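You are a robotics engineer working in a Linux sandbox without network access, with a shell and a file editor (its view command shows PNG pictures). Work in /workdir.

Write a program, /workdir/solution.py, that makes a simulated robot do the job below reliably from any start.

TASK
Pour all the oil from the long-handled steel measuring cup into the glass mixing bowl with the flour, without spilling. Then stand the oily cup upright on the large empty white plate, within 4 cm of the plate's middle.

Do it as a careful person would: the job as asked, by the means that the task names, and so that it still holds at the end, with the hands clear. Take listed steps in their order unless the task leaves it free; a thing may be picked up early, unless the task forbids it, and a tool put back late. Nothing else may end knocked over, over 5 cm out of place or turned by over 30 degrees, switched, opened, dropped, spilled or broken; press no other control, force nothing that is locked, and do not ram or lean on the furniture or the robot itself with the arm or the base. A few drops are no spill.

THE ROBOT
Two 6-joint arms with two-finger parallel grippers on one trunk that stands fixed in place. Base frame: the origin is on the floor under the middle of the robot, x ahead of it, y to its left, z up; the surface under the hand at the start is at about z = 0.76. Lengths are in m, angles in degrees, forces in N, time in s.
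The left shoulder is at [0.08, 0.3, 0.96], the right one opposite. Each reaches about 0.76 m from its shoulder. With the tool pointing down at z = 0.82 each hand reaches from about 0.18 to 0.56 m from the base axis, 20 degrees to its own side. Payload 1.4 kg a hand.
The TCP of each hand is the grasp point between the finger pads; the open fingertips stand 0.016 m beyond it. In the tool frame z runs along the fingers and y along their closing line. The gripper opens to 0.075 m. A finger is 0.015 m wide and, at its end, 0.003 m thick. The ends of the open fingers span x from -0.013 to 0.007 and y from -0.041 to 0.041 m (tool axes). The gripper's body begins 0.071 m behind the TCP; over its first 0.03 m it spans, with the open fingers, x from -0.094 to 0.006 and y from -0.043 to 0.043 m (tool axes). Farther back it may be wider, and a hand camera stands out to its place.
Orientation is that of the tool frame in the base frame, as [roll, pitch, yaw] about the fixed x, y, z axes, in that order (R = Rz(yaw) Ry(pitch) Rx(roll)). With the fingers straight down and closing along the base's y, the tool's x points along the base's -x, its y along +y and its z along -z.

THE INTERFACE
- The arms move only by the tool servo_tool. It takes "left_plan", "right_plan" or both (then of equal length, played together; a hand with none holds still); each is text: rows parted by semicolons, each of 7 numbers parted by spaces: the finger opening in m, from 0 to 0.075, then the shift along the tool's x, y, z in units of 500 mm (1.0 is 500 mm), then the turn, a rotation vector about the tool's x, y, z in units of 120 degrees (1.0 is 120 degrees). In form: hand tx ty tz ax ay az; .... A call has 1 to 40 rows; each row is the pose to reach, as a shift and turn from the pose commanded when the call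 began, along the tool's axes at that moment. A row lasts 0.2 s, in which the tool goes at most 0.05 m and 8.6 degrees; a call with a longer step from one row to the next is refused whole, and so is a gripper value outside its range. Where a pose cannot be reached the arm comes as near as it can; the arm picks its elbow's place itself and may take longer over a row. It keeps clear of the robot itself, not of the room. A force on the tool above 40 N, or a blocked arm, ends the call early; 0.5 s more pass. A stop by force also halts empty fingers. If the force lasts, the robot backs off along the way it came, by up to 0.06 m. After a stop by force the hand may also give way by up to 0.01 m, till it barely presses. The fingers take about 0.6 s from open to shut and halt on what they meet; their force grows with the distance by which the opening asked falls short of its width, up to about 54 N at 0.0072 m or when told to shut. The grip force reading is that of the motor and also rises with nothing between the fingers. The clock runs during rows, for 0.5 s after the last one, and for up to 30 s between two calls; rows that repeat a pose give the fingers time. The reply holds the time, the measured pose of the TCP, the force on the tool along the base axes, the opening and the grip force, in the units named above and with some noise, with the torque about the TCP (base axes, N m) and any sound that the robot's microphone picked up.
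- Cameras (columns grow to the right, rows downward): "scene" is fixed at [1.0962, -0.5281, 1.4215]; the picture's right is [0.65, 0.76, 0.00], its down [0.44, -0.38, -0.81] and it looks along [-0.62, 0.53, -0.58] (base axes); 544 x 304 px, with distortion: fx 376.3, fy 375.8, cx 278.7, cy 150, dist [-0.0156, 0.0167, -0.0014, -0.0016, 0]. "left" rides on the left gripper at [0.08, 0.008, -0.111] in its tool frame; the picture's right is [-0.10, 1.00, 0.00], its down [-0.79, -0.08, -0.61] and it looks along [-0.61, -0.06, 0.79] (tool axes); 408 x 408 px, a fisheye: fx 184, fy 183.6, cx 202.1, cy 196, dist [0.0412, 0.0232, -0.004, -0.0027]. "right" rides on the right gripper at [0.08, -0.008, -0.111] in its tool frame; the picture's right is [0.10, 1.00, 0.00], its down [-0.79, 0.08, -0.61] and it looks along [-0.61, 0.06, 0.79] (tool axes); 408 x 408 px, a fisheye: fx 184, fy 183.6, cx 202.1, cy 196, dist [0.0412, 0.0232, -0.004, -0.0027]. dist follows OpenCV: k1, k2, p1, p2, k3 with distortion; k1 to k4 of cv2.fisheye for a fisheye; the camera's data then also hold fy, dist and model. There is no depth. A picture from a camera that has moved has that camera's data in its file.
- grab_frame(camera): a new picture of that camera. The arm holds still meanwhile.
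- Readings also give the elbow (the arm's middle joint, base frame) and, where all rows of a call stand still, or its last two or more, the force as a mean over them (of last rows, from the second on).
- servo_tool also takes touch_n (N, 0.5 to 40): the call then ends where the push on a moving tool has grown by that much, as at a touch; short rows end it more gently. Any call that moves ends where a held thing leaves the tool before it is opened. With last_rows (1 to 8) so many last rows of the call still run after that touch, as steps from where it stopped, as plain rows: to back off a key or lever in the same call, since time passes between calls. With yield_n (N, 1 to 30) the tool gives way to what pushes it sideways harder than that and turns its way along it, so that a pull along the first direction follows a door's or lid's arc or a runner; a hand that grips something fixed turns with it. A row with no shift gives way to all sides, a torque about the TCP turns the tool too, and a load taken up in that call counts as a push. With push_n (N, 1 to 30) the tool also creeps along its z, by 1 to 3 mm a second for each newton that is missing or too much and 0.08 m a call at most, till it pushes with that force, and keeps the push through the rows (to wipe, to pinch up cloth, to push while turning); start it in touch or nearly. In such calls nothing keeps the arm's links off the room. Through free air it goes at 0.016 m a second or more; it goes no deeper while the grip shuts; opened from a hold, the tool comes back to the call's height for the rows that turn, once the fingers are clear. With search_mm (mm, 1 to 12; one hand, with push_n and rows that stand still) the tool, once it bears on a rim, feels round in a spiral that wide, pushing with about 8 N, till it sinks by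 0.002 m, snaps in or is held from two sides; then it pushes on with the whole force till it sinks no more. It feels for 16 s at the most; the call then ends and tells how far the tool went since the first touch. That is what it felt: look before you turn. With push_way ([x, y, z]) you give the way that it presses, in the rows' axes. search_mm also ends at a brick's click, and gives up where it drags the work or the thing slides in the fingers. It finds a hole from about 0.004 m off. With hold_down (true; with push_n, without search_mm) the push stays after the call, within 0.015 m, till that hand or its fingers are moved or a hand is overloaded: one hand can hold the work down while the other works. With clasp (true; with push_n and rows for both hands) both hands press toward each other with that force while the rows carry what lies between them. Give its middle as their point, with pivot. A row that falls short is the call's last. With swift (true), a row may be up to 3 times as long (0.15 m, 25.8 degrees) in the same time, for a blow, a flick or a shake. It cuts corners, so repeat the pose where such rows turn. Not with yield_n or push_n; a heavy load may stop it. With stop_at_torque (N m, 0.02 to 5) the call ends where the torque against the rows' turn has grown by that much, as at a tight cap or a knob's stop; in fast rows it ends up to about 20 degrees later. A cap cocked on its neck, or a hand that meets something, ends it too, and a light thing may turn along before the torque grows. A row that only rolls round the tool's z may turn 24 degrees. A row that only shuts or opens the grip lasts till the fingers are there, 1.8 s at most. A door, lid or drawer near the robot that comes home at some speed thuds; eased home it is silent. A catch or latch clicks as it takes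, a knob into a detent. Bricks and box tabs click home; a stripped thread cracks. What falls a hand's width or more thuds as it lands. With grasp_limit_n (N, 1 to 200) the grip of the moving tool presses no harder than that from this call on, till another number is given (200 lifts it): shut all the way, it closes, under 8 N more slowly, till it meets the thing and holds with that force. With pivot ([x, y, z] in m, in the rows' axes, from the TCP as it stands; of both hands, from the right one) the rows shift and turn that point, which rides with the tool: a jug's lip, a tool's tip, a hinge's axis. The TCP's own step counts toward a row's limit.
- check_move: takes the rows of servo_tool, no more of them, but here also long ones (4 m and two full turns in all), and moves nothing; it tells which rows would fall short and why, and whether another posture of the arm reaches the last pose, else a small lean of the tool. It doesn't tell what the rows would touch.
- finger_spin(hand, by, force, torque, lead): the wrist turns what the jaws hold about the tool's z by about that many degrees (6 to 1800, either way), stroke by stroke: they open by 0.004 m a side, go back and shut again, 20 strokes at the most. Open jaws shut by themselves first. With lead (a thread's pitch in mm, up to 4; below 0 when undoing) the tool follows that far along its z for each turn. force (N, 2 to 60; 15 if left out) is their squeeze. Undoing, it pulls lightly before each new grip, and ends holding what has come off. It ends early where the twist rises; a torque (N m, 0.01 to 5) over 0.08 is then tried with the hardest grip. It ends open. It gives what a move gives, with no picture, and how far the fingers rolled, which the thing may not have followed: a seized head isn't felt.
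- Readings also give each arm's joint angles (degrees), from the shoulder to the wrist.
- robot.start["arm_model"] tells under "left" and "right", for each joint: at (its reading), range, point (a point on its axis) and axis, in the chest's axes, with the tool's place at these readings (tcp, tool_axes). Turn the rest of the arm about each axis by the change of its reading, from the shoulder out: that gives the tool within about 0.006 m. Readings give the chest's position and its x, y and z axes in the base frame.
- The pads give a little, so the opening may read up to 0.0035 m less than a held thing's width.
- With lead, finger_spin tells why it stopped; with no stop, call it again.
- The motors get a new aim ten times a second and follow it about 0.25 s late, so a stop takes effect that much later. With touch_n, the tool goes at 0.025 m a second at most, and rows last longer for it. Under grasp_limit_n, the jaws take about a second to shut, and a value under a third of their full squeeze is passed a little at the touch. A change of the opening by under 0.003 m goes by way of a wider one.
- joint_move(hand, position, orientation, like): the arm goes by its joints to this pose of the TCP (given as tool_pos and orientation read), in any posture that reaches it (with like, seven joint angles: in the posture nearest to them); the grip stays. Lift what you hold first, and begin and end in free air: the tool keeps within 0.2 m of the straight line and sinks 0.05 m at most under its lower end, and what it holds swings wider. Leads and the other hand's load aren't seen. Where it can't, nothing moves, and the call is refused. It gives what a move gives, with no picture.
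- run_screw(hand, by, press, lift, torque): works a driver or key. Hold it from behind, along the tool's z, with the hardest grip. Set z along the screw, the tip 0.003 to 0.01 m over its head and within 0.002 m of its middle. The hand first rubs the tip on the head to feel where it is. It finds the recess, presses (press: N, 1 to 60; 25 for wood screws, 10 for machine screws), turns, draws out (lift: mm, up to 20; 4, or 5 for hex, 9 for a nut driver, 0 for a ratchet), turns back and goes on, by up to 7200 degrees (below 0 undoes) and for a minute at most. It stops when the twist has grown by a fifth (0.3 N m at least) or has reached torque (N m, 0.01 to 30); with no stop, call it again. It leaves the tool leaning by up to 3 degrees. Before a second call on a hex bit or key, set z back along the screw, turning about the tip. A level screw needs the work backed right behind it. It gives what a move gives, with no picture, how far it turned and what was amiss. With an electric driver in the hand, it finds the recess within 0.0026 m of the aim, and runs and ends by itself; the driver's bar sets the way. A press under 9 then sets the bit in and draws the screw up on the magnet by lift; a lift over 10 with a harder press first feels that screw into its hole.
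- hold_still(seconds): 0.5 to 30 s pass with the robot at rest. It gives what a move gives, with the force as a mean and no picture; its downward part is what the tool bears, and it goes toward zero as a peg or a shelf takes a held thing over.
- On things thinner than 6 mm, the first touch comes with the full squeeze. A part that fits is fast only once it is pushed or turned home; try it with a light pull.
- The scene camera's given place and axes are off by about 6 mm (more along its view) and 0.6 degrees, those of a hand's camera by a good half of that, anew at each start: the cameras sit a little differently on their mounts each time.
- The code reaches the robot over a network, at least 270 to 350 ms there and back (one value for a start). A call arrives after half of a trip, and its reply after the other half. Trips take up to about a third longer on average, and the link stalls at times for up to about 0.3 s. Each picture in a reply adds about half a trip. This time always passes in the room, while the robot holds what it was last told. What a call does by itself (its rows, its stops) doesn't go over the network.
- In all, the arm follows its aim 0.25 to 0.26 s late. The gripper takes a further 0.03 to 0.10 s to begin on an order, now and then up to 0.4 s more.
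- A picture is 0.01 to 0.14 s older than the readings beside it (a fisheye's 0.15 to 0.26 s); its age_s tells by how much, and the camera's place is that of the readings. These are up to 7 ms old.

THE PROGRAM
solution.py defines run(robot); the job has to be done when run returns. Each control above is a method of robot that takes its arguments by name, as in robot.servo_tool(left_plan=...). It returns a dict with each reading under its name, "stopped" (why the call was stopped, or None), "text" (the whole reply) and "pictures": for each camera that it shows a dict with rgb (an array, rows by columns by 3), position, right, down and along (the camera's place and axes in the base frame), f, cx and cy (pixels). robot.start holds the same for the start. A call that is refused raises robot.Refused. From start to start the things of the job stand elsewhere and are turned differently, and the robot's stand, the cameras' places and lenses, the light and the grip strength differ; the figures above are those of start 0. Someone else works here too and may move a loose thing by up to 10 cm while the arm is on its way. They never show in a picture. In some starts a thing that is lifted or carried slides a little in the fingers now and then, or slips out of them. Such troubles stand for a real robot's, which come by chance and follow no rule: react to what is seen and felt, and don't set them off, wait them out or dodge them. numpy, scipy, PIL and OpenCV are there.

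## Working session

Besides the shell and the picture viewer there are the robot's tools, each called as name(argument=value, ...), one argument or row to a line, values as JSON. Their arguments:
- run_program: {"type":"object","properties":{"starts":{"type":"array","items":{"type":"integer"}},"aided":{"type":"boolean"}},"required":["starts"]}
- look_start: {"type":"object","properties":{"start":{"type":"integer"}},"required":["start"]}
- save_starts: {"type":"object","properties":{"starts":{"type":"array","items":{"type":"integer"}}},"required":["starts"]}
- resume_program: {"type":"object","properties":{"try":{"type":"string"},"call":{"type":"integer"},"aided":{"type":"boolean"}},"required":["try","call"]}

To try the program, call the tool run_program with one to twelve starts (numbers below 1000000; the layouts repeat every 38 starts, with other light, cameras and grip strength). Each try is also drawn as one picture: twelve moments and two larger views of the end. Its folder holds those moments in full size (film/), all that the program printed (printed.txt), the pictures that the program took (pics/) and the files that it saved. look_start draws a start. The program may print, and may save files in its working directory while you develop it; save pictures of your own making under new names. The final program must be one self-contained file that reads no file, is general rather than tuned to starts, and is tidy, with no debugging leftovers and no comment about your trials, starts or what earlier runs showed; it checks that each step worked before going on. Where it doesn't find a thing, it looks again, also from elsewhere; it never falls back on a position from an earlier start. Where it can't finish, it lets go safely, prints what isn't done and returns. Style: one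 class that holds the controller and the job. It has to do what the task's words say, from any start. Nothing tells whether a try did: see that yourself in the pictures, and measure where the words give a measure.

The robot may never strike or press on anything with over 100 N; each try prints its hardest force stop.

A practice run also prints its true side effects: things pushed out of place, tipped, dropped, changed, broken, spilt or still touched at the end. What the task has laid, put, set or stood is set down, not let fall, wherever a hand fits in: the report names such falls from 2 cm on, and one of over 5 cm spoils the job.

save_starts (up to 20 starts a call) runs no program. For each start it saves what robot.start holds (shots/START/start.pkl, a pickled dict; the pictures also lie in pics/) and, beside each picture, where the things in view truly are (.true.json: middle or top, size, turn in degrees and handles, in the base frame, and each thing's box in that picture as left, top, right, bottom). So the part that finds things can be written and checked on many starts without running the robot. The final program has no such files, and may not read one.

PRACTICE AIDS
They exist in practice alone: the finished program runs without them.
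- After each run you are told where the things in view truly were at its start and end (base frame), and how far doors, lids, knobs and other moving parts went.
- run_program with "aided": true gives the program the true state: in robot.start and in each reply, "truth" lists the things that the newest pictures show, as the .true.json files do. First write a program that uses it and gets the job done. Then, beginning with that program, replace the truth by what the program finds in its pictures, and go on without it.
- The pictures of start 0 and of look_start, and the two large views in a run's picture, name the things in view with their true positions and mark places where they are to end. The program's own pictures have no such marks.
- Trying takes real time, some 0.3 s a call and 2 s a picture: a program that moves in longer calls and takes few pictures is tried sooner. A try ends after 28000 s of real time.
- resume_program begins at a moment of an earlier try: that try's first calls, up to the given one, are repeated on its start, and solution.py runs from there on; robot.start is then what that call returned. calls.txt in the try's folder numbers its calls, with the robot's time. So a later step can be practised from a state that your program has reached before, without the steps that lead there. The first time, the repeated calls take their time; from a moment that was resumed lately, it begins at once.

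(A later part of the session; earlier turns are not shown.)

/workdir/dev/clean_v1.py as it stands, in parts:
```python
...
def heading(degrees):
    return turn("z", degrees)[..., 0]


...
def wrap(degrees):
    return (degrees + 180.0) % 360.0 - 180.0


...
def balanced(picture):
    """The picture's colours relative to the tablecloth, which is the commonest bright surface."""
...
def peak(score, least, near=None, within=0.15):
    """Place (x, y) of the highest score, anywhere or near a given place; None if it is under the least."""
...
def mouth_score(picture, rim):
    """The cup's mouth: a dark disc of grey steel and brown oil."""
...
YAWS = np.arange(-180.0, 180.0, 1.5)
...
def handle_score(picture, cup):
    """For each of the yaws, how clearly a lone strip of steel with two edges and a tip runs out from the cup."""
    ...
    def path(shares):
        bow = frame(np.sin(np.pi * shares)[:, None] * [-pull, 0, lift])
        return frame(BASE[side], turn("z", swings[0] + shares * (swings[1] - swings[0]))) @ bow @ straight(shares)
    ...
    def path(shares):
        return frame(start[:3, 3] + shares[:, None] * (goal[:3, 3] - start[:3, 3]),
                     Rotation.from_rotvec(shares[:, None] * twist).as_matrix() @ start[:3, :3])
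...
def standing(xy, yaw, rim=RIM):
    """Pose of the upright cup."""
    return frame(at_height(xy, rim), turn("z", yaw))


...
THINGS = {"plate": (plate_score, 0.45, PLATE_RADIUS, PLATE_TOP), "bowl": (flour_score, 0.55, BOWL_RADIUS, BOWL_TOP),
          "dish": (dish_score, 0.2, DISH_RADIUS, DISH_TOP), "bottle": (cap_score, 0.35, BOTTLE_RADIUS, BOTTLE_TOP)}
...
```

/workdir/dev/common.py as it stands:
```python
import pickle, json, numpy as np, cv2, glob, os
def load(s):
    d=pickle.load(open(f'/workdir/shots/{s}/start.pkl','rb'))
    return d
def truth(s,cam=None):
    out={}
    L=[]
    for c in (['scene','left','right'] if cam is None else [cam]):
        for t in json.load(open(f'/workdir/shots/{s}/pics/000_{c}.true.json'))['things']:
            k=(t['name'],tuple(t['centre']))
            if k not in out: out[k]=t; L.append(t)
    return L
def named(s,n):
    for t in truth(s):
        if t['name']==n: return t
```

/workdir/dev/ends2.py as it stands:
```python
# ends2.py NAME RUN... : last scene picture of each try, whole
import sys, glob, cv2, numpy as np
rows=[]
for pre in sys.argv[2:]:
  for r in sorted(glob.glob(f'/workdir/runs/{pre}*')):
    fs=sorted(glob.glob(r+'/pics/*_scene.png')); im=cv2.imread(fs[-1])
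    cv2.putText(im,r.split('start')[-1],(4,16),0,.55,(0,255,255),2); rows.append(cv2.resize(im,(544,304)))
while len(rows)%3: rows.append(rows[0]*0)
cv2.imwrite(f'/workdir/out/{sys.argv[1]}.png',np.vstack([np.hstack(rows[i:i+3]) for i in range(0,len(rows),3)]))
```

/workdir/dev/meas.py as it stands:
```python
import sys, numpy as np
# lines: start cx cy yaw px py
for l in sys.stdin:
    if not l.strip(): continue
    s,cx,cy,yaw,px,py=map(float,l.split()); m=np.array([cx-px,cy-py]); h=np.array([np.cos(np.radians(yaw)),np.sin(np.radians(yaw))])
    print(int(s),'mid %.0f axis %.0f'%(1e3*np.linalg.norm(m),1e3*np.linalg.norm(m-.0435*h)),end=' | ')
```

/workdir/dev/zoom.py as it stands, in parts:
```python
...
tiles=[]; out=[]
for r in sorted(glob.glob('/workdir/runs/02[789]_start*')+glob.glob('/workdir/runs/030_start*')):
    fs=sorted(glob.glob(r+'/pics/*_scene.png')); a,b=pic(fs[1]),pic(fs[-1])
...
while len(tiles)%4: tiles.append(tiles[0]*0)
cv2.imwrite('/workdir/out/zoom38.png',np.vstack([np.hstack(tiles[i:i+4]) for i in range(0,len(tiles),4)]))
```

```bash
cd /workdir/dev && cat > t_new.py <<'EOF'
import sys,glob,os,numpy as np
from common import *
import clean_v1 as s
for n in sorted(int(os.path.basename(p)) for p in glob.glob('../shots/*')):
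    if n<1000: continue
    p=dict(load(n)['pictures']['scene']); p.update(colours=s.balanced(p),hidden=np.zeros(p['rgb'].shape[:2],np.uint8))
    c=named(n,'measuring cup'); C=np.array(c['centre'])-.0435*s.heading(c['yaw']); o=f'{n} L{n%38:2d}'
    xy=s.peak(s.mouth_score(p,s.RIM),.45); base=np.zeros(2)
    if xy is None: o+=' cup -'
    else:
        base=xy-C[:2]; y=s.YAWS[np.argmax(s.handle_score(p,s.standing(xy,0.)))]; o+=' cup %2.0f yaw %3.0f'%(1e3*np.linalg.norm(base),s.wrap(y-c['yaw']))
    for k,name in (('plate','side plate'),('bowl','glass mixing bowl'),('dish','plate'),('bottle','oil bottle')):
        sc=s.THINGS[k][0](p); xy=s.peak(sc,s.THINGS[k][1]); T=named(n,name)
        o+=f' {k} '+('-' if xy is None else '?' if not T else '%2.0f'%(1e3*np.linalg.norm(xy-T['centre'][:2]-base)))+'(%.2f)'%sc.max()
    print(o)
EOF
python3 t_new.py
```

```text
1001 L13 cup 18 yaw   0 plate  6(0.90) bowl  7(0.95) dish  4(0.86) bottle 10(0.95)
1012 L24 cup 27 yaw   0 plate  4(0.89) bowl  5(0.97) dish  2(0.87) bottle  7(0.92)
1023 L35 cup 13 yaw   0 plate  2(0.87) bowl  9(0.94) dish  4(0.86) bottle  3(0.89)
1034 L 8 cup 12 yaw  -2 plate  5(0.91) bowl 10(1.04) dish  5(0.89) bottle  8(0.95)
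1045 L19 cup 13 yaw   0 plate  6(0.89) bowl  1(0.91) dish  1(0.87) bottle 12(0.98)
1056 L30 cup 11 yaw  -2 plate  6(0.90) bowl  5(1.00) dish  6(0.87) bottle  7(0.92)
1067 L 3 cup  7 yaw   2 plate  1(0.87) bowl  3(1.00) dish  1(0.85) bottle  6(0.92)
1078 L14 cup  3 yaw   0 plate  3(0.88) bowl  5(0.97) dish  3(0.87) bottle  4(0.92)
1089 L25 cup  3 yaw   0 plate  3(0.91) bowl  3(1.02) dish  4(0.88) bottle  5(0.91)
1100 L36 cup 17 yaw   0 plate  2(0.89) bowl  2(0.83) dish  2(0.85) bottle 11(0.98)
1111 L 9 cup  9 yaw   0 plate  2(0.89) bowl  5(0.97) dish  2(0.87) bottle  2(0.92)
1122 L20 cup  6 yaw   1 plate  4(0.90) bowl 10(0.83) dish  3(0.87) bottle  2(0.92)
1133 L31 cup 13 yaw   0 plate  1(0.89) bowl  5(0.96) dish  3(0.87) bottle  2(0.91)
1144 L 4 cup 10 yaw   2 plate  2(0.90) bowl  7(0.94) dish  3(0.88) bottle  9(0.93)
1155 L15 cup 20 yaw   0 plate  2(0.89) bowl  8(0.94) dish  4(0.87) bottle  2(0.93)
1166 L26 cup  2 yaw   2 plate  5(0.87) bowl 12(0.80) dish  7(0.86) bottle  8(0.91)
1177 L37 cup 11 yaw  -0 plate  5(0.90) bowl  9(1.02) dish  7(0.87) bottle 15(0.91)
1188 L10 cup  6 yaw   0 plate  3(0.89) bowl 10(0.98) dish  6(0.87) bottle  5(0.94)
1199 L21 cup  4 yaw   0 plate  2(0.89) bowl  9(0.95) dish  5(0.88) bottle  2(0.94)
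1210 L32 cup 10 yaw   0 plate  4(0.91) bowl  6(1.01) dish  3(0.88) bottle  7(0.97)
```

View /workdir/runs/028_start246/film.png

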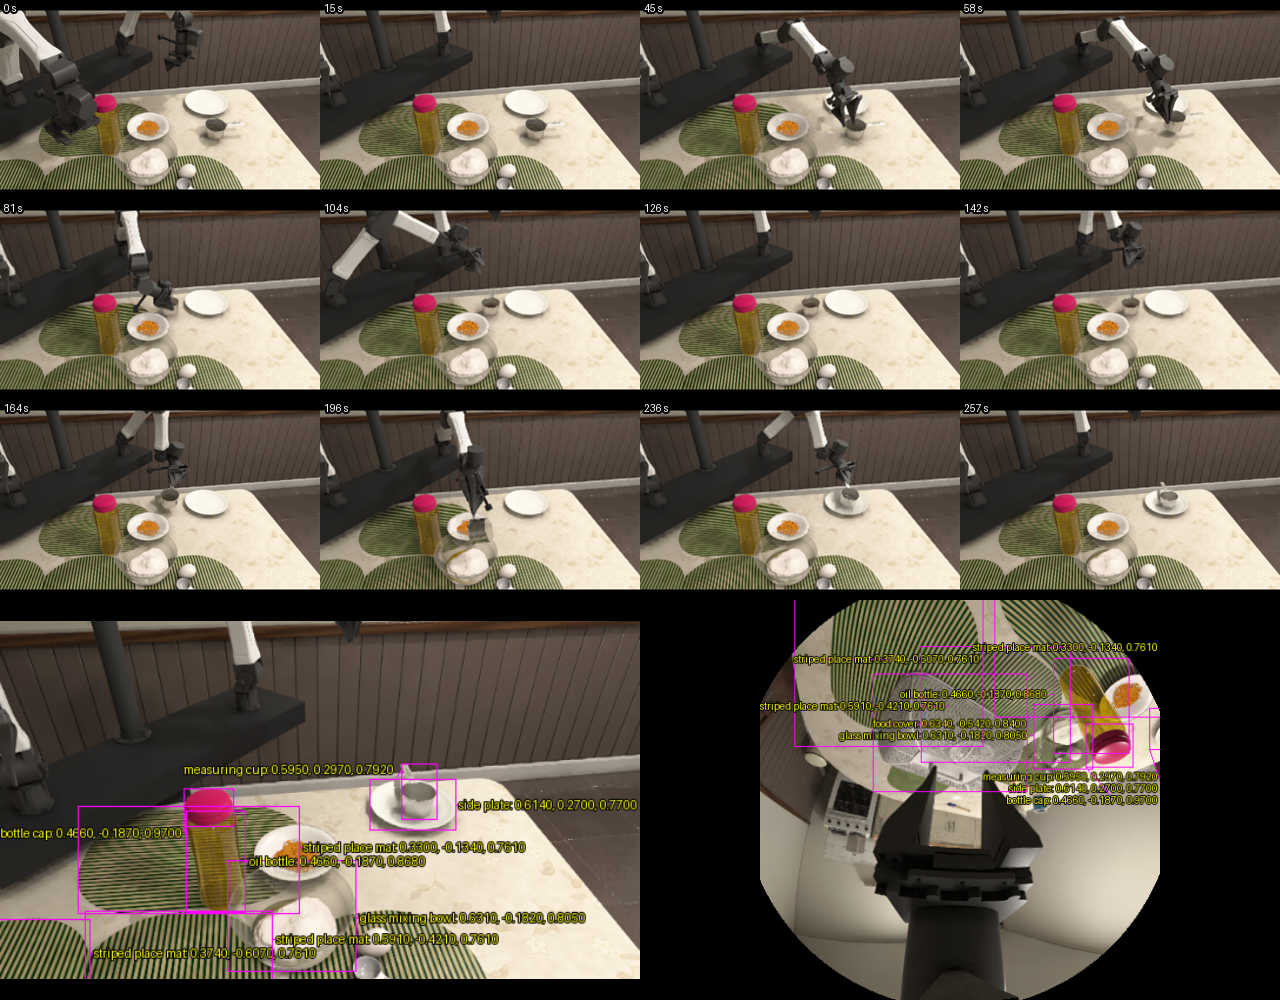

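run_program(
  starts=[380,419,461,506,550,593,641,680,719,759,770,809],
)

```text
start 380: the program ran to its end; ended at 322 s after 110 calls; force stops 0; side effects: none; picture: runs/032_start380/film.png
truly, at the start (base frame, m): measuring cup middle [0.753, 0.035, 0.786], turned 16.0 degrees; glass mixing bowl middle [0.631, -0.253, 0.805], turned 135.0 degrees; side plate middle [0.634, 0.204, 0.77], turned -142.0 degrees; striped place mat middle [0.33, -0.205, 0.761], turned -137.0 degrees; oil bottle middle [0.466, -0.257, 0.868], turned 135.0 degrees; bottle cap middle [0.466, -0.257, 0.97], turned 135.0 degrees; plate middle [0.512, -0.1, 0.776], turned 135.0 degrees; striped place mat middle [0.591, -0.492, 0.761], turned 135.0 degrees; striped place mat middle [0.374, -0.678, 0.761], turned 135.0 degrees
truly, at the end (base frame, m): measuring cup middle [0.618, 0.224, 0.792], turned 143.0 degrees; glass mixing bowl middle [0.631, -0.253, 0.805], turned 135.0 degrees; side plate middle [0.634, 0.204, 0.77], turned -142.0 degrees; bottle cap middle [0.466, -0.257, 0.97], turned 135.0 degrees; oil bottle middle [0.466, -0.257, 0.868], turned 135.0 degrees; striped place mat middle [0.33, -0.205, 0.761], turned -137.0 degrees; striped place mat middle [0.374, -0.678, 0.761], turned 135.0 degrees; striped place mat middle [0.591, -0.492, 0.761], turned 135.0 degrees; food cover middle [0.634, -0.613, 0.84], turned 128.0 degrees
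The cup stands on the plate; its oil is in the bowl.

start 419: the program ran to its end; ended at 239 s after 82 calls; force stops 0; side effects: none; picture: runs/032_start419/film.png
truly, at the start (base frame, m): measuring cup middle [0.469, -0.012, 0.786], turned 179.0 degrees; glass mixing bowl middle [0.733, 0.075, 0.805], turned -90.0 degrees; side plate middle [0.4, -0.208, 0.77], turned -106.0 degrees; whisk middle [0.594, 0.262, 0.779], turned -11.0 degrees; mug middle [0.32, 0.482, 0.804], turned -90.0 degrees; striped place mat middle [0.595, 0.263, 0.761], turned -90.0 degrees; measuring spoon middle [0.596, 0.197, 0.771], turned 131.0 degrees; egg middle [0.605, 0.121, 0.783], turned -86.0 degrees; baking powder packet middle [0.668, 0.428, 0.771], turned -89.0 degrees; plate middle [0.709, -0.117, 0.776], turned -90.0 degrees; tub lid middle [0.737, 0.488, 0.816], turned -90.0 degrees; margarine tub middle [0.737, 0.488, 0.788], turned -90.0 degrees; cereal bowl middle [0.32, 0.7, 0.794], turned -90.0 degrees
truly, at the end (base frame, m): measuring cup middle [0.402, -0.192, 0.792], turned 92.0 degrees; glass mixing bowl middle [0.732, 0.075, 0.805], turned -90.0 degrees; side plate middle [0.4, -0.208, 0.77], turned -106.0 degrees; whisk middle [0.594, 0.262, 0.779], turned -11.0 degrees; striped place mat middle [0.595, 0.263, 0.761], turned -90.0 degrees
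The cup stands on the plate; its oil is in the bowl.

start 461: the program ran to its end; ended at 232 s after 87 calls; force stops 0; side effects: none; picture: runs/032_start461/film.png
truly, at the start (base frame, m): measuring cup middle [0.74, 0.043, 0.786], turned 57.0 degrees; glass mixing bowl middle [0.596, -0.289, 0.805], turned 135.0 degrees; side plate middle [0.599, 0.183, 0.77], turned -140.0 degrees; oil bottle middle [0.431, -0.293, 0.868], turned 135.0 degrees; bottle cap middle [0.431, -0.293, 0.97], turned 135.0 degrees; plate middle [0.476, -0.135, 0.776], turned 135.0 degrees; striped place mat middle [0.294, -0.24, 0.761], turned -137.0 degrees; egg middle [0.719, -0.23, 0.783], turned 139.0 degrees; striped place mat middle [0.556, -0.527, 0.761], turned 135.0 degrees; measuring spoon middle [0.778, -0.278, 0.771], turned -4.0 degrees; striped place mat middle [0.826, -0.325, 0.761], turned 135.0 degrees; fried meat patty middle [0.681, -0.596, 0.773], turned -120.0 degrees; saucer middle [0.681, -0.595, 0.775], turned 135.0 degrees; food cover middle [0.599, -0.648, 0.84], turned 128.0 degrees; whisk middle [0.826, -0.323, 0.779], turned -146.0 degrees
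truly, at the end (base frame, m): measuring cup middle [0.587, 0.201, 0.792], turned 145.0 degrees; glass mixing bowl middle [0.596, -0.288, 0.805], turned 135.0 degrees; side plate middle [0.599, 0.183, 0.77], turned -139.0 degrees; bottle cap middle [0.431, -0.293, 0.97], turned 135.0 degrees; oil bottle middle [0.431, -0.293, 0.868], turned 135.0 degrees; striped place mat middle [0.294, -0.24, 0.761], turned -137.0 degrees; striped place mat middle [0.556, -0.527, 0.761], turned 135.0 degrees; plate middle [0.476, -0.135, 0.776], turned 135.0 degrees; striped place mat middle [0.338, -0.713, 0.761], turned 135.0 degrees; food cover middle [0.599, -0.648, 0.84], turned 128.0 degrees
The cup stands on the plate; its oil is in the bowl.

start 506: the program ran to its end; ended at 166 s after 61 calls; force stops 0; side effects: none; picture: runs/032_start506/film.png
truly, at the start (base frame, m): measuring cup middle [0.632, 0.056, 0.786], turned 34.0 degrees; glass mixing bowl middle [0.596, -0.218, 0.805], turned 135.0 degrees; side plate middle [0.723, 0.261, 0.77], turned -46.0 degrees; oil bottle middle [0.431, -0.222, 0.868], turned 135.0 degrees; bottle cap middle [0.431, -0.222, 0.97], turned 135.0 degrees; striped place mat middle [0.556, -0.456, 0.761], turned 135.0 degrees; plate middle [0.476, -0.065, 0.776], turned 135.0 degrees; striped place mat middle [0.294, -0.17, 0.761], turned -137.0 degrees; egg middle [0.719, -0.16, 0.783], turned 139.0 degrees; food cover middle [0.599, -0.577, 0.84], turned 128.0 degrees; measuring spoon middle [0.778, -0.207, 0.771], turned -4.0 degrees; fried meat patty middle [0.681, -0.525, 0.773], turned -120.0 degrees; saucer middle [0.681, -0.524, 0.775], turned 135.0 degrees; striped place mat middle [0.826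, -0.254, 0.761], turned 135.0 degrees; whisk middle [0.826, -0.252, 0.779], turned -146.0 degrees; striped place mat middle [0.338, -0.643, 0.761], turned 135.0 degrees
truly, at the end (base frame, m): measuring cup middle [0.736, 0.28, 0.792], turned 73.0 degrees; glass mixing bowl middle [0.596, -0.217, 0.805], turned 135.0 degrees; side plate middle [0.724, 0.261, 0.77], turned -46.0 degrees; bottle cap middle [0.431, -0.222, 0.97], turned 135.0 degrees; oil bottle middle [0.431, -0.222, 0.868], turned 135.0 degrees; striped place mat middle [0.338, -0.643, 0.761], turned 135.0 degrees; striped place mat middle [0.556, -0.457, 0.761], turned 135.0 degrees; striped place mat middle [0.294, -0.17, 0.761], turned -137.0 degrees; food cover middle [0.599, -0.577, 0.84], turned 128.0 degrees
The cup stands on the plate; its oil is in the bowl.

start 550: the program ran to its end; ended at 349 s after 125 calls; force stops 0; side effects: none; picture: runs/032_start550/film.png
truly, at the start (base frame, m): measuring cup middle [0.767, 0.139, 0.786], turned 44.0 degrees; glass mixing bowl middle [0.631, -0.183, 0.805], turned 135.0 degrees; side plate middle [0.614, 0.27, 0.77], turned -35.0 degrees; oil bottle middle [0.466, -0.187, 0.868], turned 135.0 degrees; bottle cap middle [0.466, -0.187, 0.97], turned 135.0 degrees; striped place mat middle [0.33, -0.134, 0.761], turned -137.0 degrees; striped place mat middle [0.591, -0.421, 0.761], turned 135.0 degrees; plate middle [0.512, -0.029, 0.776], turned 135.0 degrees; striped place mat middle [0.374, -0.607, 0.761], turned 135.0 degrees; food cover middle [0.634, -0.542, 0.84], turned 128.0 degrees; fried meat patty middle [0.716, -0.49, 0.773], turned -120.0 degrees; saucer middle [0.717, -0.489, 0.775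], turned 135.0 degrees; egg middle [0.754, -0.124, 0.783], turned 139.0 degrees; measuring spoon middle [0.814, -0.172, 0.771], turned -4.0 degrees
truly, at the end (base frame, m): measuring cup middle [0.609, 0.298, 0.792], turned 109.0 degrees; glass mixing bowl middle [0.631, -0.182, 0.805], turned 135.0 degrees; side plate middle [0.614, 0.27, 0.77], turned -35.0 degrees; bottle cap middle [0.466, -0.187, 0.97], turned 135.0 degrees; oil bottle middle [0.466, -0.187, 0.868], turned 135.0 degrees; striped place mat middle [0.374, -0.607, 0.761], turned 135.0 degrees; striped place mat middle [0.591, -0.421, 0.761], turned 135.0 degrees; food cover middle [0.634, -0.542, 0.84], turned 128.0 degrees; striped place mat middle [0.33, -0.134, 0.761], turned -137.0 degrees
The left arm was stopped: stopped in row 3 (left hand): the held thing left the tool; the commanded pose is now the measured one
The left arm was stopped: stopped in row 15 (left hand): the held thing left the tool; the commanded pose is now the measured one
The cup stands on the plate; its oil is in the bowl.

start 593: the program ran to its end; ended at 238 s after 86 calls; force stops 0; side effects: none; picture: runs/032_start593/film.png
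truly, at the start (base frame, m): measuring cup middle [0.72, 0.082, 0.786], turned 44.0 degrees; glass mixing bowl middle [0.596, -0.218, 0.805], turned 135.0 degrees; side plate middle [0.635, 0.283, 0.77], turned 94.0 degrees; oil bottle middle [0.431, -0.222, 0.868], turned 135.0 degrees; bottle cap middle [0.431, -0.222, 0.97], turned 135.0 degrees; striped place mat middle [0.556, -0.456, 0.761], turned 135.0 degrees; plate middle [0.476, -0.065, 0.776], turned 135.0 degrees; striped place mat middle [0.294, -0.17, 0.761], turned -137.0 degrees; egg middle [0.719, -0.16, 0.783], turned 139.0 degrees; food cover middle [0.599, -0.577, 0.84], turned 128.0 degrees; measuring spoon middle [0.778, -0.207, 0.771], turned -4.0 degrees; fried meat patty middle [0.681, -0.525, 0.773], turned -120.0 degrees; saucer middle [0.681, -0.524, 0.775], turned 135.0 degrees; striped place mat middle [0.826, -0.254, 0.761], turned 135.0 degrees; whisk middle [0.826, -0.252, 0.779], turned -146.0 degrees; striped place mat middle [0.338, -0.643, 0.761], turned 135.0 degrees
truly, at the end (base frame, m): measuring cup middle [0.621, 0.314, 0.792], turned 115.0 degrees; glass mixing bowl middle [0.596, -0.217, 0.805], turned 135.0 degrees; side plate middle [0.635, 0.283, 0.77], turned 94.0 degrees; bottle cap middle [0.431, -0.222, 0.97], turned 135.0 degrees; oil bottle middle [0.431, -0.222, 0.868], turned 135.0 degrees; striped place mat middle [0.338, -0.643, 0.761], turned 135.0 degrees; striped place mat middle [0.556, -0.457, 0.761], turned 135.0 degrees; food cover middle [0.599, -0.577, 0.84], turned 128.0 degrees; striped place mat middle [0.294, -0.17, 0.761], turned -137.0 degrees
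The cup stands on the plate; its oil is in the bowl.

start 641: the program ran to its end; ended at 228 s after 82 calls; force stops 0; side effects: none; picture: runs/032_start641/film.png
truly, at the start (base frame, m): measuring cup middle [0.668, -0.058, 0.786], turned 33.0 degrees; glass mixing bowl middle [0.596, -0.289, 0.805], turned 135.0 degrees; side plate middle [0.586, 0.165, 0.77], turned -140.0 degrees; oil bottle middle [0.431, -0.293, 0.868], turned 135.0 degrees; bottle cap middle [0.431, -0.293, 0.97], turned 135.0 degrees; plate middle [0.476, -0.135, 0.776], turned 135.0 degrees; striped place mat middle [0.294, -0.24, 0.761], turned -137.0 degrees; egg middle [0.719, -0.23, 0.783], turned 139.0 degrees; striped place mat middle [0.556, -0.527, 0.761], turned 135.0 degrees; measuring spoon middle [0.778, -0.278, 0.771], turned -4.0 degrees; striped place mat middle [0.826, -0.325, 0.761], turned 135.0 degrees; fried meat patty middle [0.681, -0.596, 0.773], turned -120.0 degrees; saucer middle [0.681, -0.595, 0.775], turned 135.0 degrees; food cover middle [0.599, -0.648, 0.84], turned 128.0 degrees; whisk middle [0.826, -0.323, 0.779], turned -146.0 degrees
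truly, at the end (base frame, m): measuring cup middle [0.562, 0.185, 0.792], turned 134.0 degrees; glass mixing bowl middle [0.596, -0.288, 0.805], turned 135.0 degrees; side plate middle [0.586, 0.165, 0.77], turned -140.0 degrees; bottle cap middle [0.431, -0.293, 0.97], turned 135.0 degrees; oil bottle middle [0.431, -0.293, 0.868], turned 135.0 degrees; striped place mat middle [0.294, -0.24, 0.761], turned -137.0 degrees; striped place mat middle [0.556, -0.527, 0.761], turned 135.0 degrees; striped place mat middle [0.338, -0.713, 0.761], turned 135.0 degrees; food cover middle [0.599, -0.648, 0.84], turned 128.0 degrees
The cup stands on the plate; its oil is in the bowl.

start 680: the program ran to its end; ended at 266 s after 88 calls; force stops 0; side effects: none; picture: runs/032_start680/film.png
truly, at the start (base frame, m): measuring cup middle [0.666, -0.016, 0.786], turned -33.0 degrees; glass mixing bowl middle [0.631, -0.253, 0.805], turned 135.0 degrees; side plate middle [0.753, 0.226, 0.77], turned -130.0 degrees; striped place mat middle [0.33, -0.205, 0.761], turned -137.0 degrees; oil bottle middle [0.466, -0.257, 0.868], turned 135.0 degrees; bottle cap middle [0.466, -0.257, 0.97], turned 135.0 degrees; plate middle [0.512, -0.1, 0.776], turned 135.0 degrees; striped place mat middle [0.591, -0.492, 0.761], turned 135.0 degrees; striped place mat middle [0.374, -0.678, 0.761], turned 135.0 degrees
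truly, at the end (base frame, m): measuring cup middle [0.752, 0.251, 0.792], turned 101.0 degrees; glass mixing bowl middle [0.631, -0.252, 0.805], turned 135.0 degrees; side plate middle [0.753, 0.226, 0.77], turned -131.0 degrees; bottle cap middle [0.466, -0.257, 0.97], turned 135.0 degrees; oil bottle middle [0.466, -0.257, 0.868], turned 135.0 degrees; striped place mat middle [0.33, -0.205, 0.761], turned -137.0 degrees; striped place mat middle [0.374, -0.678, 0.761], turned 135.0 degrees; striped place mat middle [0.591, -0.492, 0.761], turned 135.0 degrees; food cover middle [0.634, -0.613, 0.84], turned 128.0 degrees
The cup stands on the plate; its oil is in the bowl.

start 719: the program ran to its end; ended at 228 s after 81 calls; force stops 0; side effects: none; picture: runs/032_start719/film.png
truly, at the start (base frame, m): measuring cup middle [0.689, 0.06, 0.786], turned 37.0 degrees; glass mixing bowl middle [0.596, -0.218, 0.805], turned 135.0 degrees; side plate middle [0.626, 0.263, 0.77], turned -139.0 degrees; oil bottle middle [0.431, -0.222, 0.868], turned 135.0 degrees; bottle cap middle [0.431, -0.222, 0.97], turned 135.0 degrees; striped place mat middle [0.556, -0.456, 0.761], turned 135.0 degrees; plate middle [0.476, -0.065, 0.776], turned 135.0 degrees; striped place mat middle [0.294, -0.17, 0.761], turned -137.0 degrees; egg middle [0.719, -0.16, 0.783], turned 139.0 degrees; food cover middle [0.599, -0.577, 0.84], turned 128.0 degrees; measuring spoon middle [0.778, -0.207, 0.771], turned -4.0 degrees; fried meat patty middle [0.681, -0.525, 0.773], turned -120.0 degrees; saucer middle [0.681, -0.524, 0.775], turned 135.0 degrees; striped place mat middle [0.826, -0.254, 0.761], turned 135.0 degrees; whisk middle [0.826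, -0.252, 0.779], turned -146.0 degrees; striped place mat middle [0.338, -0.643, 0.761], turned 135.0 degrees
truly, at the end (base frame, m): measuring cup middle [0.601, 0.282, 0.792], turned 153.0 degrees; glass mixing bowl middle [0.596, -0.217, 0.805], turned 135.0 degrees; side plate middle [0.626, 0.263, 0.77], turned -139.0 degrees; bottle cap middle [0.431, -0.222, 0.97], turned 135.0 degrees; oil bottle middle [0.431, -0.222, 0.868], turned 135.0 degrees; striped place mat middle [0.338, -0.643, 0.761], turned 135.0 degrees; striped place mat middle [0.556, -0.457, 0.761], turned 135.0 degrees; food cover middle [0.599, -0.577, 0.84], turned 128.0 degrees; striped place mat middle [0.294, -0.17, 0.761], turned -137.0 degrees
The cup stands on the plate; its oil is in the bowl.

start 759: the program ran to its end; ended at 237 s after 83 calls; force stops 0; side effects: none; picture: runs/032_start759/film.png
truly, at the start (base frame, m): measuring cup middle [0.655, -0.045, 0.786], turned -145.0 degrees; glass mixing bowl middle [0.596, -0.289, 0.805], turned 135.0 degrees; side plate middle [0.647, 0.224, 0.77], turned -118.0 degrees; oil bottle middle [0.431, -0.293, 0.868], turned 135.0 degrees; bottle cap middle [0.431, -0.293, 0.97], turned 135.0 degrees; plate middle [0.476, -0.135, 0.776], turned 135.0 degrees; striped place mat middle [0.294, -0.24, 0.761], turned -137.0 degrees; egg middle [0.719, -0.23, 0.783], turned 139.0 degrees; striped place mat middle [0.556, -0.527, 0.761], turned 135.0 degrees; measuring spoon middle [0.778, -0.278, 0.771], turned -4.0 degrees; striped place mat middle [0.826, -0.325, 0.761], turned 135.0 degrees; fried meat patty middle [0.681, -0.596, 0.773], turned -120.0 degrees; saucer middle [0.681, -0.595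, 0.775], turned 135.0 degrees; food cover middle [0.599, -0.648, 0.84], turned 128.0 degrees; whisk middle [0.826, -0.323, 0.779], turned -146.0 degrees
truly, at the end (base frame, m): measuring cup middle [0.637, 0.207, 0.792], turned -133.0 degrees; glass mixing bowl middle [0.596, -0.288, 0.805], turned 135.0 degrees; side plate middle [0.647, 0.224, 0.77], turned -118.0 degrees; bottle cap middle [0.431, -0.293, 0.97], turned 135.0 degrees; oil bottle middle [0.431, -0.293, 0.868], turned 135.0 degrees; striped place mat middle [0.294, -0.24, 0.761], turned -137.0 degrees; striped place mat middle [0.556, -0.527, 0.761], turned 135.0 degrees; striped place mat middle [0.338, -0.713, 0.761], turned 135.0 degrees; food cover middle [0.599, -0.648, 0.84], turned 128.0 degrees; plate middle [0.476, -0.135, 0.776], turned 135.0 degrees
The cup stands on the plate; its oil is in the bowl.

start 770: the program ran to its end; ended at 155 s after 57 calls; force stops 0; side effects: none; picture: runs/032_start770/film.png
truly, at the start (base frame, m): measuring cup middle [0.55, 0.054, 0.786], turned 138.0 degrees; glass mixing bowl middle [0.596, -0.289, 0.805], turned 135.0 degrees; side plate middle [0.684, 0.21, 0.77], turned 159.0 degrees; oil bottle middle [0.431, -0.293, 0.868], turned 135.0 degrees; bottle cap middle [0.431, -0.293, 0.97], turned 135.0 degrees; plate middle [0.476, -0.135, 0.776], turned 135.0 degrees; striped place mat middle [0.294, -0.24, 0.761], turned -137.0 degrees; egg middle [0.719, -0.23, 0.783], turned 139.0 degrees; striped place mat middle [0.556, -0.527, 0.761], turned 135.0 degrees; measuring spoon middle [0.778, -0.278, 0.771], turned -4.0 degrees; striped place mat middle [0.826, -0.325, 0.761], turned 135.0 degrees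; fried meat patty middle [0.681, -0.596, 0.773], turned -120.0 degrees; saucer middle [0.681, -0.595, 0.775], turned 135.0 degrees; food cover middle [0.599, -0.648, 0.84], turned 128.0 degrees; whisk middle [0.826, -0.323, 0.779], turned -146.0 degrees
truly, at the end (base frame, m): measuring cup middle [0.664, 0.22, 0.792], turned 161.0 degrees; glass mixing bowl middle [0.596, -0.288, 0.805], turned 135.0 degrees; side plate middle [0.684, 0.21, 0.77], turned 159.0 degrees; bottle cap middle [0.431, -0.293, 0.97], turned 135.0 degrees; oil bottle middle [0.431, -0.293, 0.868], turned 135.0 degrees; striped place mat middle [0.294, -0.24, 0.761], turned -137.0 degrees; striped place mat middle [0.556, -0.527, 0.761], turned 135.0 degrees; food cover middle [0.599, -0.648, 0.84], turned 128.0 degrees; striped place mat middle [0.338, -0.713, 0.761], turned 135.0 degrees; plate middle [0.476, -0.135, 0.776], turned 135.0 degrees
The cup stands on the plate; its oil is in the bowl.

start 809: the program ran to its end; ended at 166 s after 60 calls; force stops 0; side effects: none; picture: runs/032_start809/film.png
truly, at the start (base frame, m): measuring cup middle [0.669, 0.055, 0.786], turned 43.0 degrees; glass mixing bowl middle [0.596, -0.218, 0.805], turned 135.0 degrees; side plate middle [0.677, 0.333, 0.77], turned 165.0 degrees; oil bottle middle [0.431, -0.222, 0.868], turned 135.0 degrees; bottle cap middle [0.431, -0.222, 0.97], turned 135.0 degrees; striped place mat middle [0.556, -0.456, 0.761], turned 135.0 degrees; plate middle [0.476, -0.065, 0.776], turned 135.0 degrees; striped place mat middle [0.294, -0.17, 0.761], turned -137.0 degrees; egg middle [0.719, -0.16, 0.783], turned 139.0 degrees; measuring spoon middle [0.778, -0.207,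 0.771], turned -4.0 degrees; food cover middle [0.599, -0.577, 0.84], turned 128.0 degrees; fried meat patty middle [0.681, -0.525, 0.773], turned -120.0 degrees; saucer middle [0.681, -0.524, 0.775], turned 135.0 degrees; striped place mat middle [0.826, -0.254, 0.761], turned 135.0 degrees; whisk middle [0.826, -0.252, 0.779], turned -146.0 degrees; striped place mat middle [0.338, -0.643, 0.761], turned 135.0 degrees
truly, at the end (base frame, m): measuring cup middle [0.682, 0.358, 0.792], turned 82.0 degrees; glass mixing bowl middle [0.596, -0.217, 0.805], turned 135.0 degrees; side plate middle [0.677, 0.333, 0.77], turned 164.0 degrees; bottle cap middle [0.431, -0.222, 0.97], turned 135.0 degrees; oil bottle middle [0.431, -0.222, 0.868], turned 135.0 degrees; striped place mat middle [0.338, -0.643, 0.761], turned 135.0 degrees; striped place mat middle [0.556, -0.457, 0.761], turned 135.0 degrees; food cover middle [0.599, -0.577, 0.84], turned 128.0 degrees; striped place mat middle [0.294, -0.17, 0.761], turned -137.0 degrees
The cup stands on the plate; its oil is in the bowl.
```

```bash
cd /workdir; cmp solution.py dev/clean_v1.py && echo same; python3 dev/meas.py <<'EOF'
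380 .618 .224 143 .634 .204
419 .402 -.192 92 .4 -.208
461 .587 .201 145 .599 .183
506 .736 .28 73 .724 .261
550 .609 .298 109 .614 .27
593 .621 .314 115 .635 .283
641 .562 .185 134 .586 .165
680 .752 .251 101 .753 .226
719 .601 .282 153 .626 .263
759 .637 .207 -133 .647 .224
770 .664 .22 161 .684 .21
809 .682 .358 82 .677 .333
EOF
echo; cat > dev/seq.py <<'EOF'
import glob,os,re,sys
for r in sorted(glob.glob(f'/workdir/runs/{sys.argv[1]}*')):
    calls=[l.split() for l in open(r+'/calls.txt') if re.match(r'\d',l)]
    pics=[os.path.basename(f)[4:-4] for f in sorted(glob.glob(r+'/pics/*.png'))][3:]
    s='';k=0
    for c in calls:
        if c[3]=='grab_frame': s+={'scene':'.','left':'L','right':'R'}[pics[k]];k+=1
        elif c[3]=='hold_still': s+='P'
    print(r.split('start')[-1],s,end=' | ')
EOF
python3 dev/seq.py 032; echo; sed -n 15,58p runs/032_start550/calls.txt | sed 's/ s servo_tool//; s/ s grab_frame/G/' | tr '\n' ';'; echo
sed -e "s#glob.glob('/workdir/runs/02\[789\]_start\*')+glob.glob('/workdir/runs/030_start\*')#glob.glob('/workdir/runs/'+sys.argv[1]+'*')#; s#zoom38.png'#zoom_'+sys.argv[1]+'.png'#" dev/zoom.py > dev/zoom2.py; python3 dev/zoom2.py 032; python3 dev/ends2.py ends_032 032
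```

```text
same
380 mid 26 axis 20 | 419 mid 16 axis 28 | 461 mid 22 axis 25 | 506 mid 22 axis 23 | 550 mid 28 axis 16 | 593 mid 34 axis 9 | 641 mid 31 axis 13 | 680 mid 25 axis 19 | 719 mid 31 axis 14 | 759 mid 20 axis 25 | 770 mid 22 axis 22 | 809 mid 25 axis 18 | 
380 ..LLL...LLL...LLL..P... | 419 ..LLL...LLL..P..L. | 461 ..LLL...LLL..P... | 506 ..LLL..P... | 550 ..LLL..LLL...LLL...LLL..P... | 593 ..LLL...LLL..P... | 641 ..RRR...LLL..P... | 680 ..LLL...LLL..P... | 719 ..LLL...LLL..P... | 759 ..LLL...LLL..P... | 770 ..LLL..P... | 809 ..LLL..P... | 
15 41.0G;16 45.5;17 47.8;18 51.0;19 52.5;20 55.2;21 56.5;22 60.0;23 62.9;24 68.9;25 69.2G;26 82.8;27 83.1G;28 86.6;29 86.9G;30 91.0;31 91.3G;32 94.7;33 95.0G;34 99.2;35 101.6;36 105.0;37 106.4;38 109.3;39 111.2;40 111.5G;41 120.1;42 123.4;43 126.3;44 131.3;45 131.7G;46 145.1;47 145.5G;48 148.8;49 149.1G;50 153.5;51 153.8G;52 157.3;53 157.6G;54 162.0;55 164.3;56 165.8;57 169.1;58 170.6;
380 0.67>0.00 | 419 0.61>0.00 | 461 0.56>0.00 | 506 0.48>0.00 | 550 0.57>0.00 | 593 0.65>0.00 | 641 0.62>0.00 | 680 0.57>0.00 | 719 0.66>0.00 | 759 0.61>0.00 | 770 0.64>0.00 | 809 0.60>0.00
```

View /workdir/runs/032_start550/film.png

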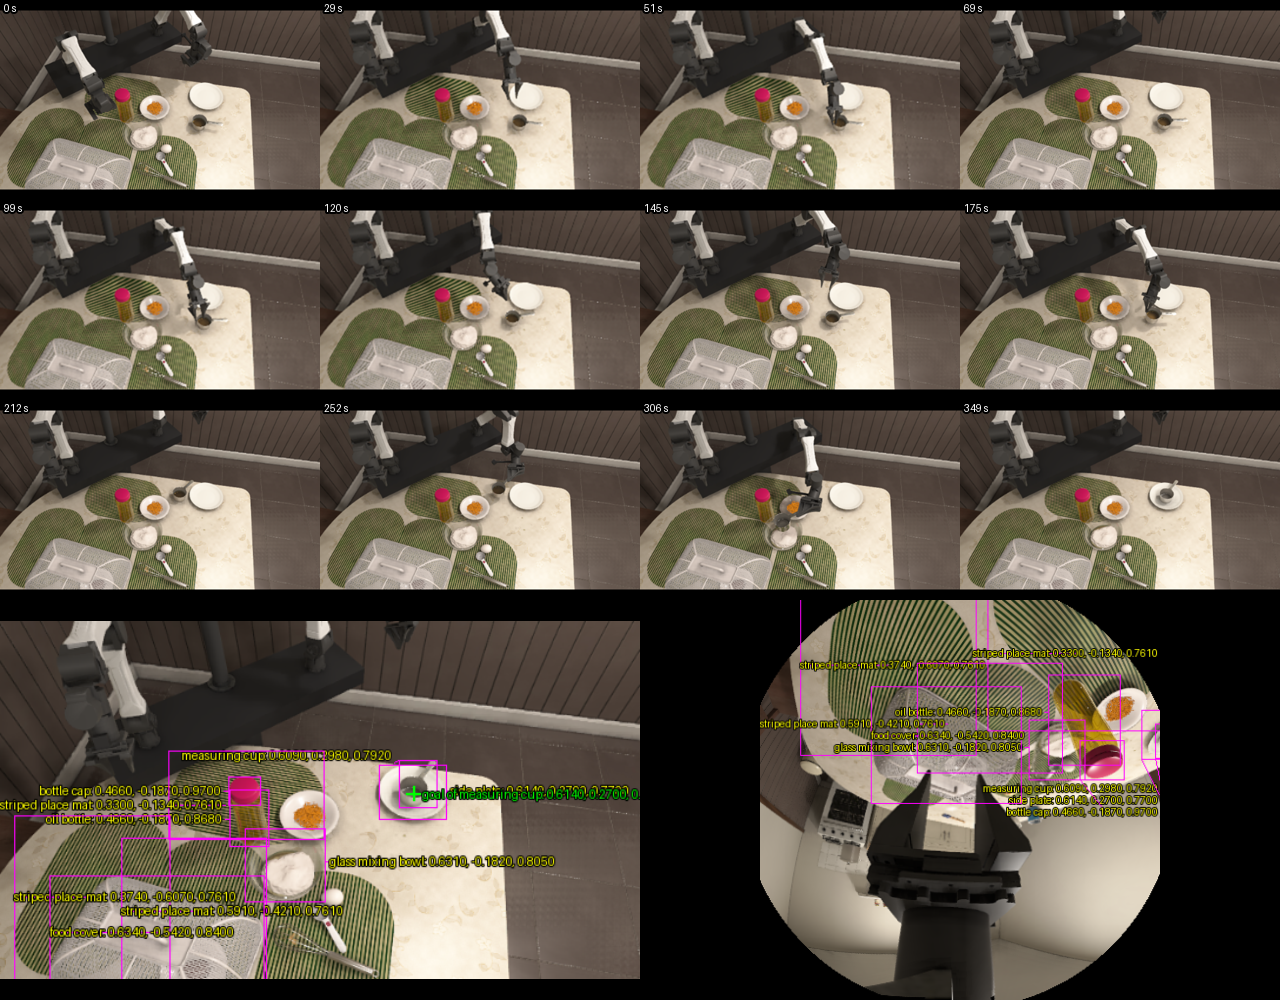

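View /workdir/out/ends_032.png

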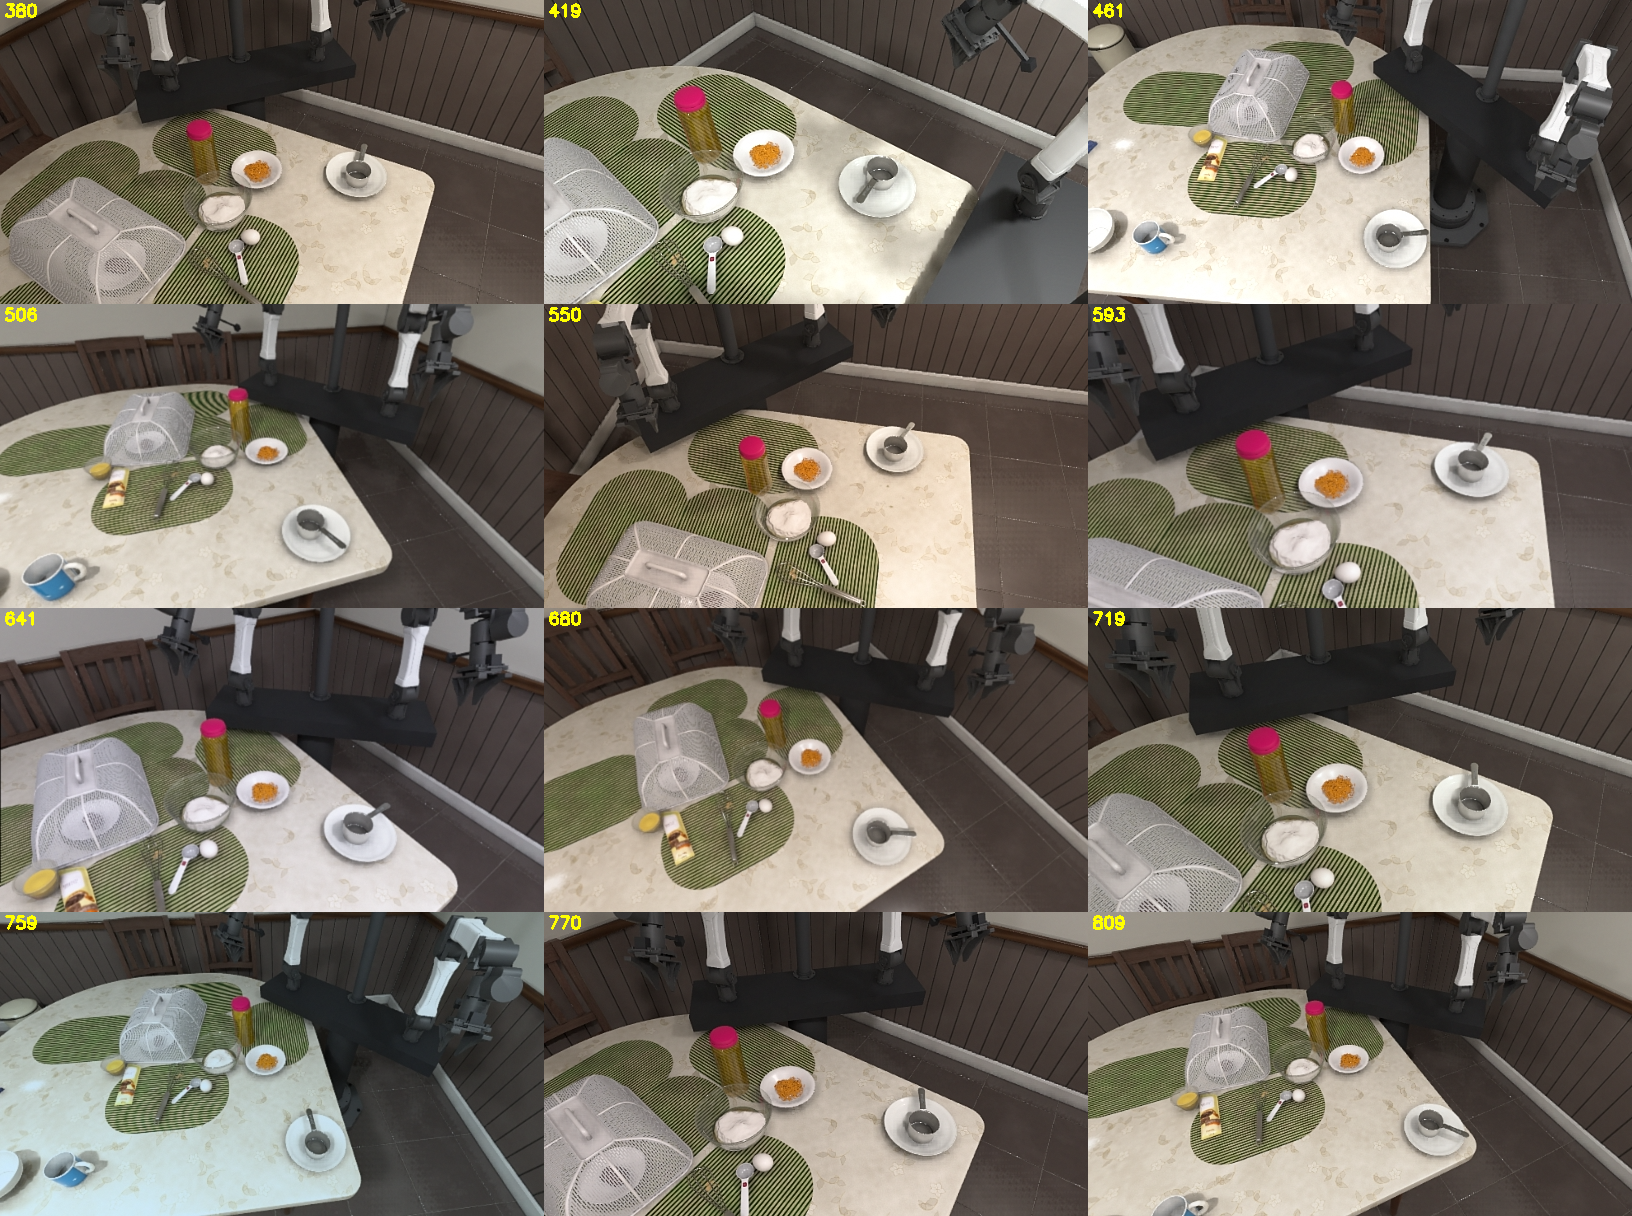

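```bash
cd /workdir && grep -n -i -E "truth|open\(|pickle|np\.load|imread|imwrite|debug|todo|trial[^s]|earlier|sleep" solution.py; grep -n -E "^(import|from|class|def run)|print\(" solution.py; awk 'length>120' solution.py | wc -l; cmp solution.py runs/032_start809/solution.py && echo "same file as tried"; cat runs/02[789]_start*/printed.txt runs/03[02]_start*/printed.txt | sed -E 's/row [0-9]+/row N/' | sort | uniq -c
```

```text
2:import itertools
4:import cv2
5:import numpy as np
6:from scipy import ndimage, optimize, signal
7:from scipy.spatial.transform import Rotation
705:class Job:
1171:                print(stop)
1186:            print("The cup stands on the plate;", "oil may be left in it." if self.full else "its oil is in the bowl.")
1189:            print(f"Not done: {undone} does not stand in the middle of the plate ({trouble}).")
1193:                print(f"The hands could not be taken clear ({further}).")
1196:def run(robot):
0
same file as tried
     50 The cup stands on the plate; its oil is in the bowl.
      2 The left arm was stopped: stopped in row N (left hand): the held thing left the tool; the commanded pose is now the measured one
      1 The right arm was stopped: stopped in row N (right hand): the held thing left the tool; the commanded pose is now the measured one
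```

View /workdir/runs/032_start380/film.png

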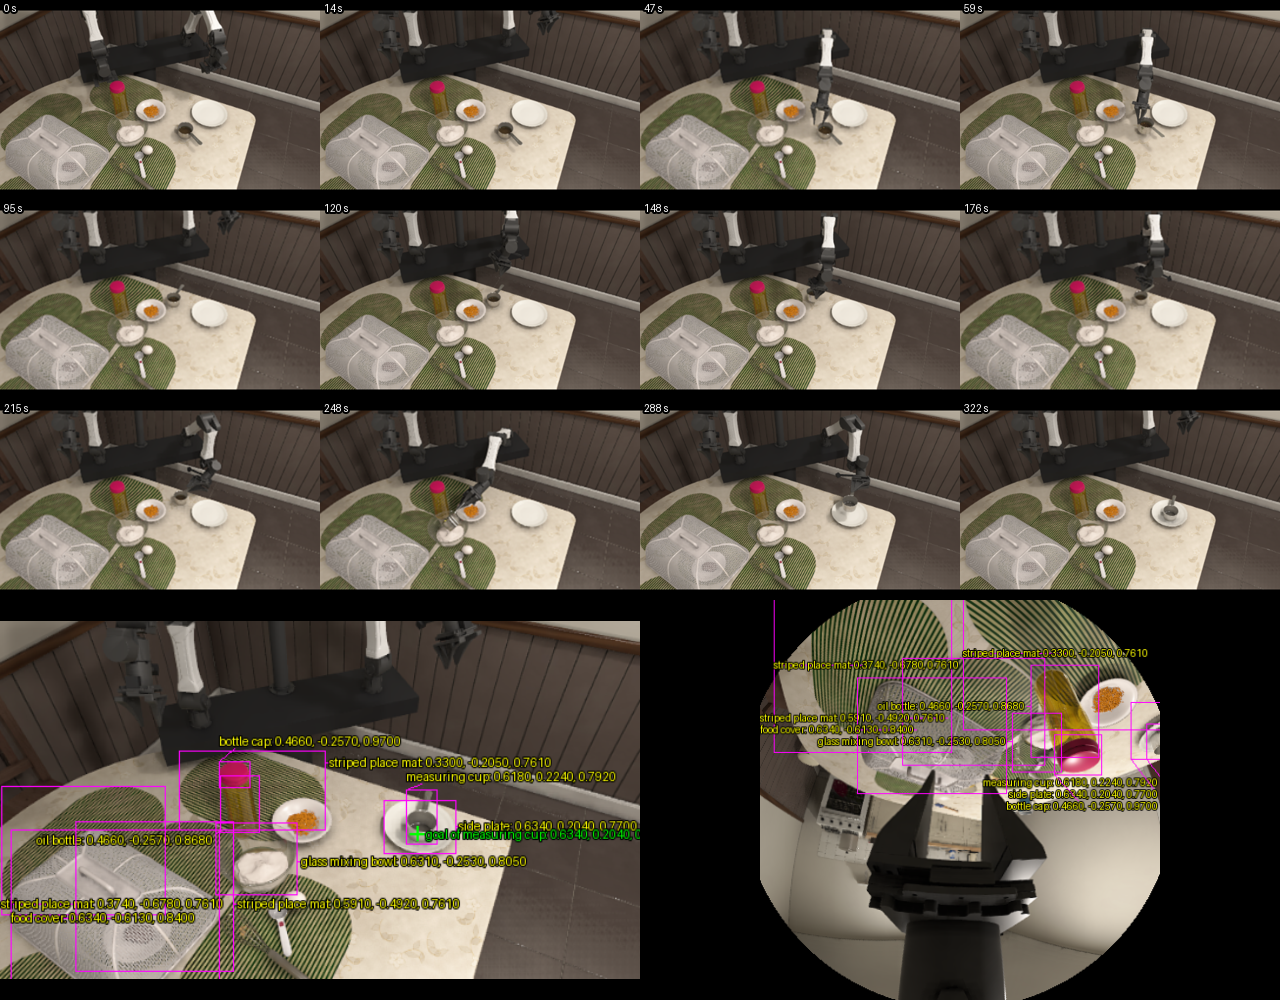

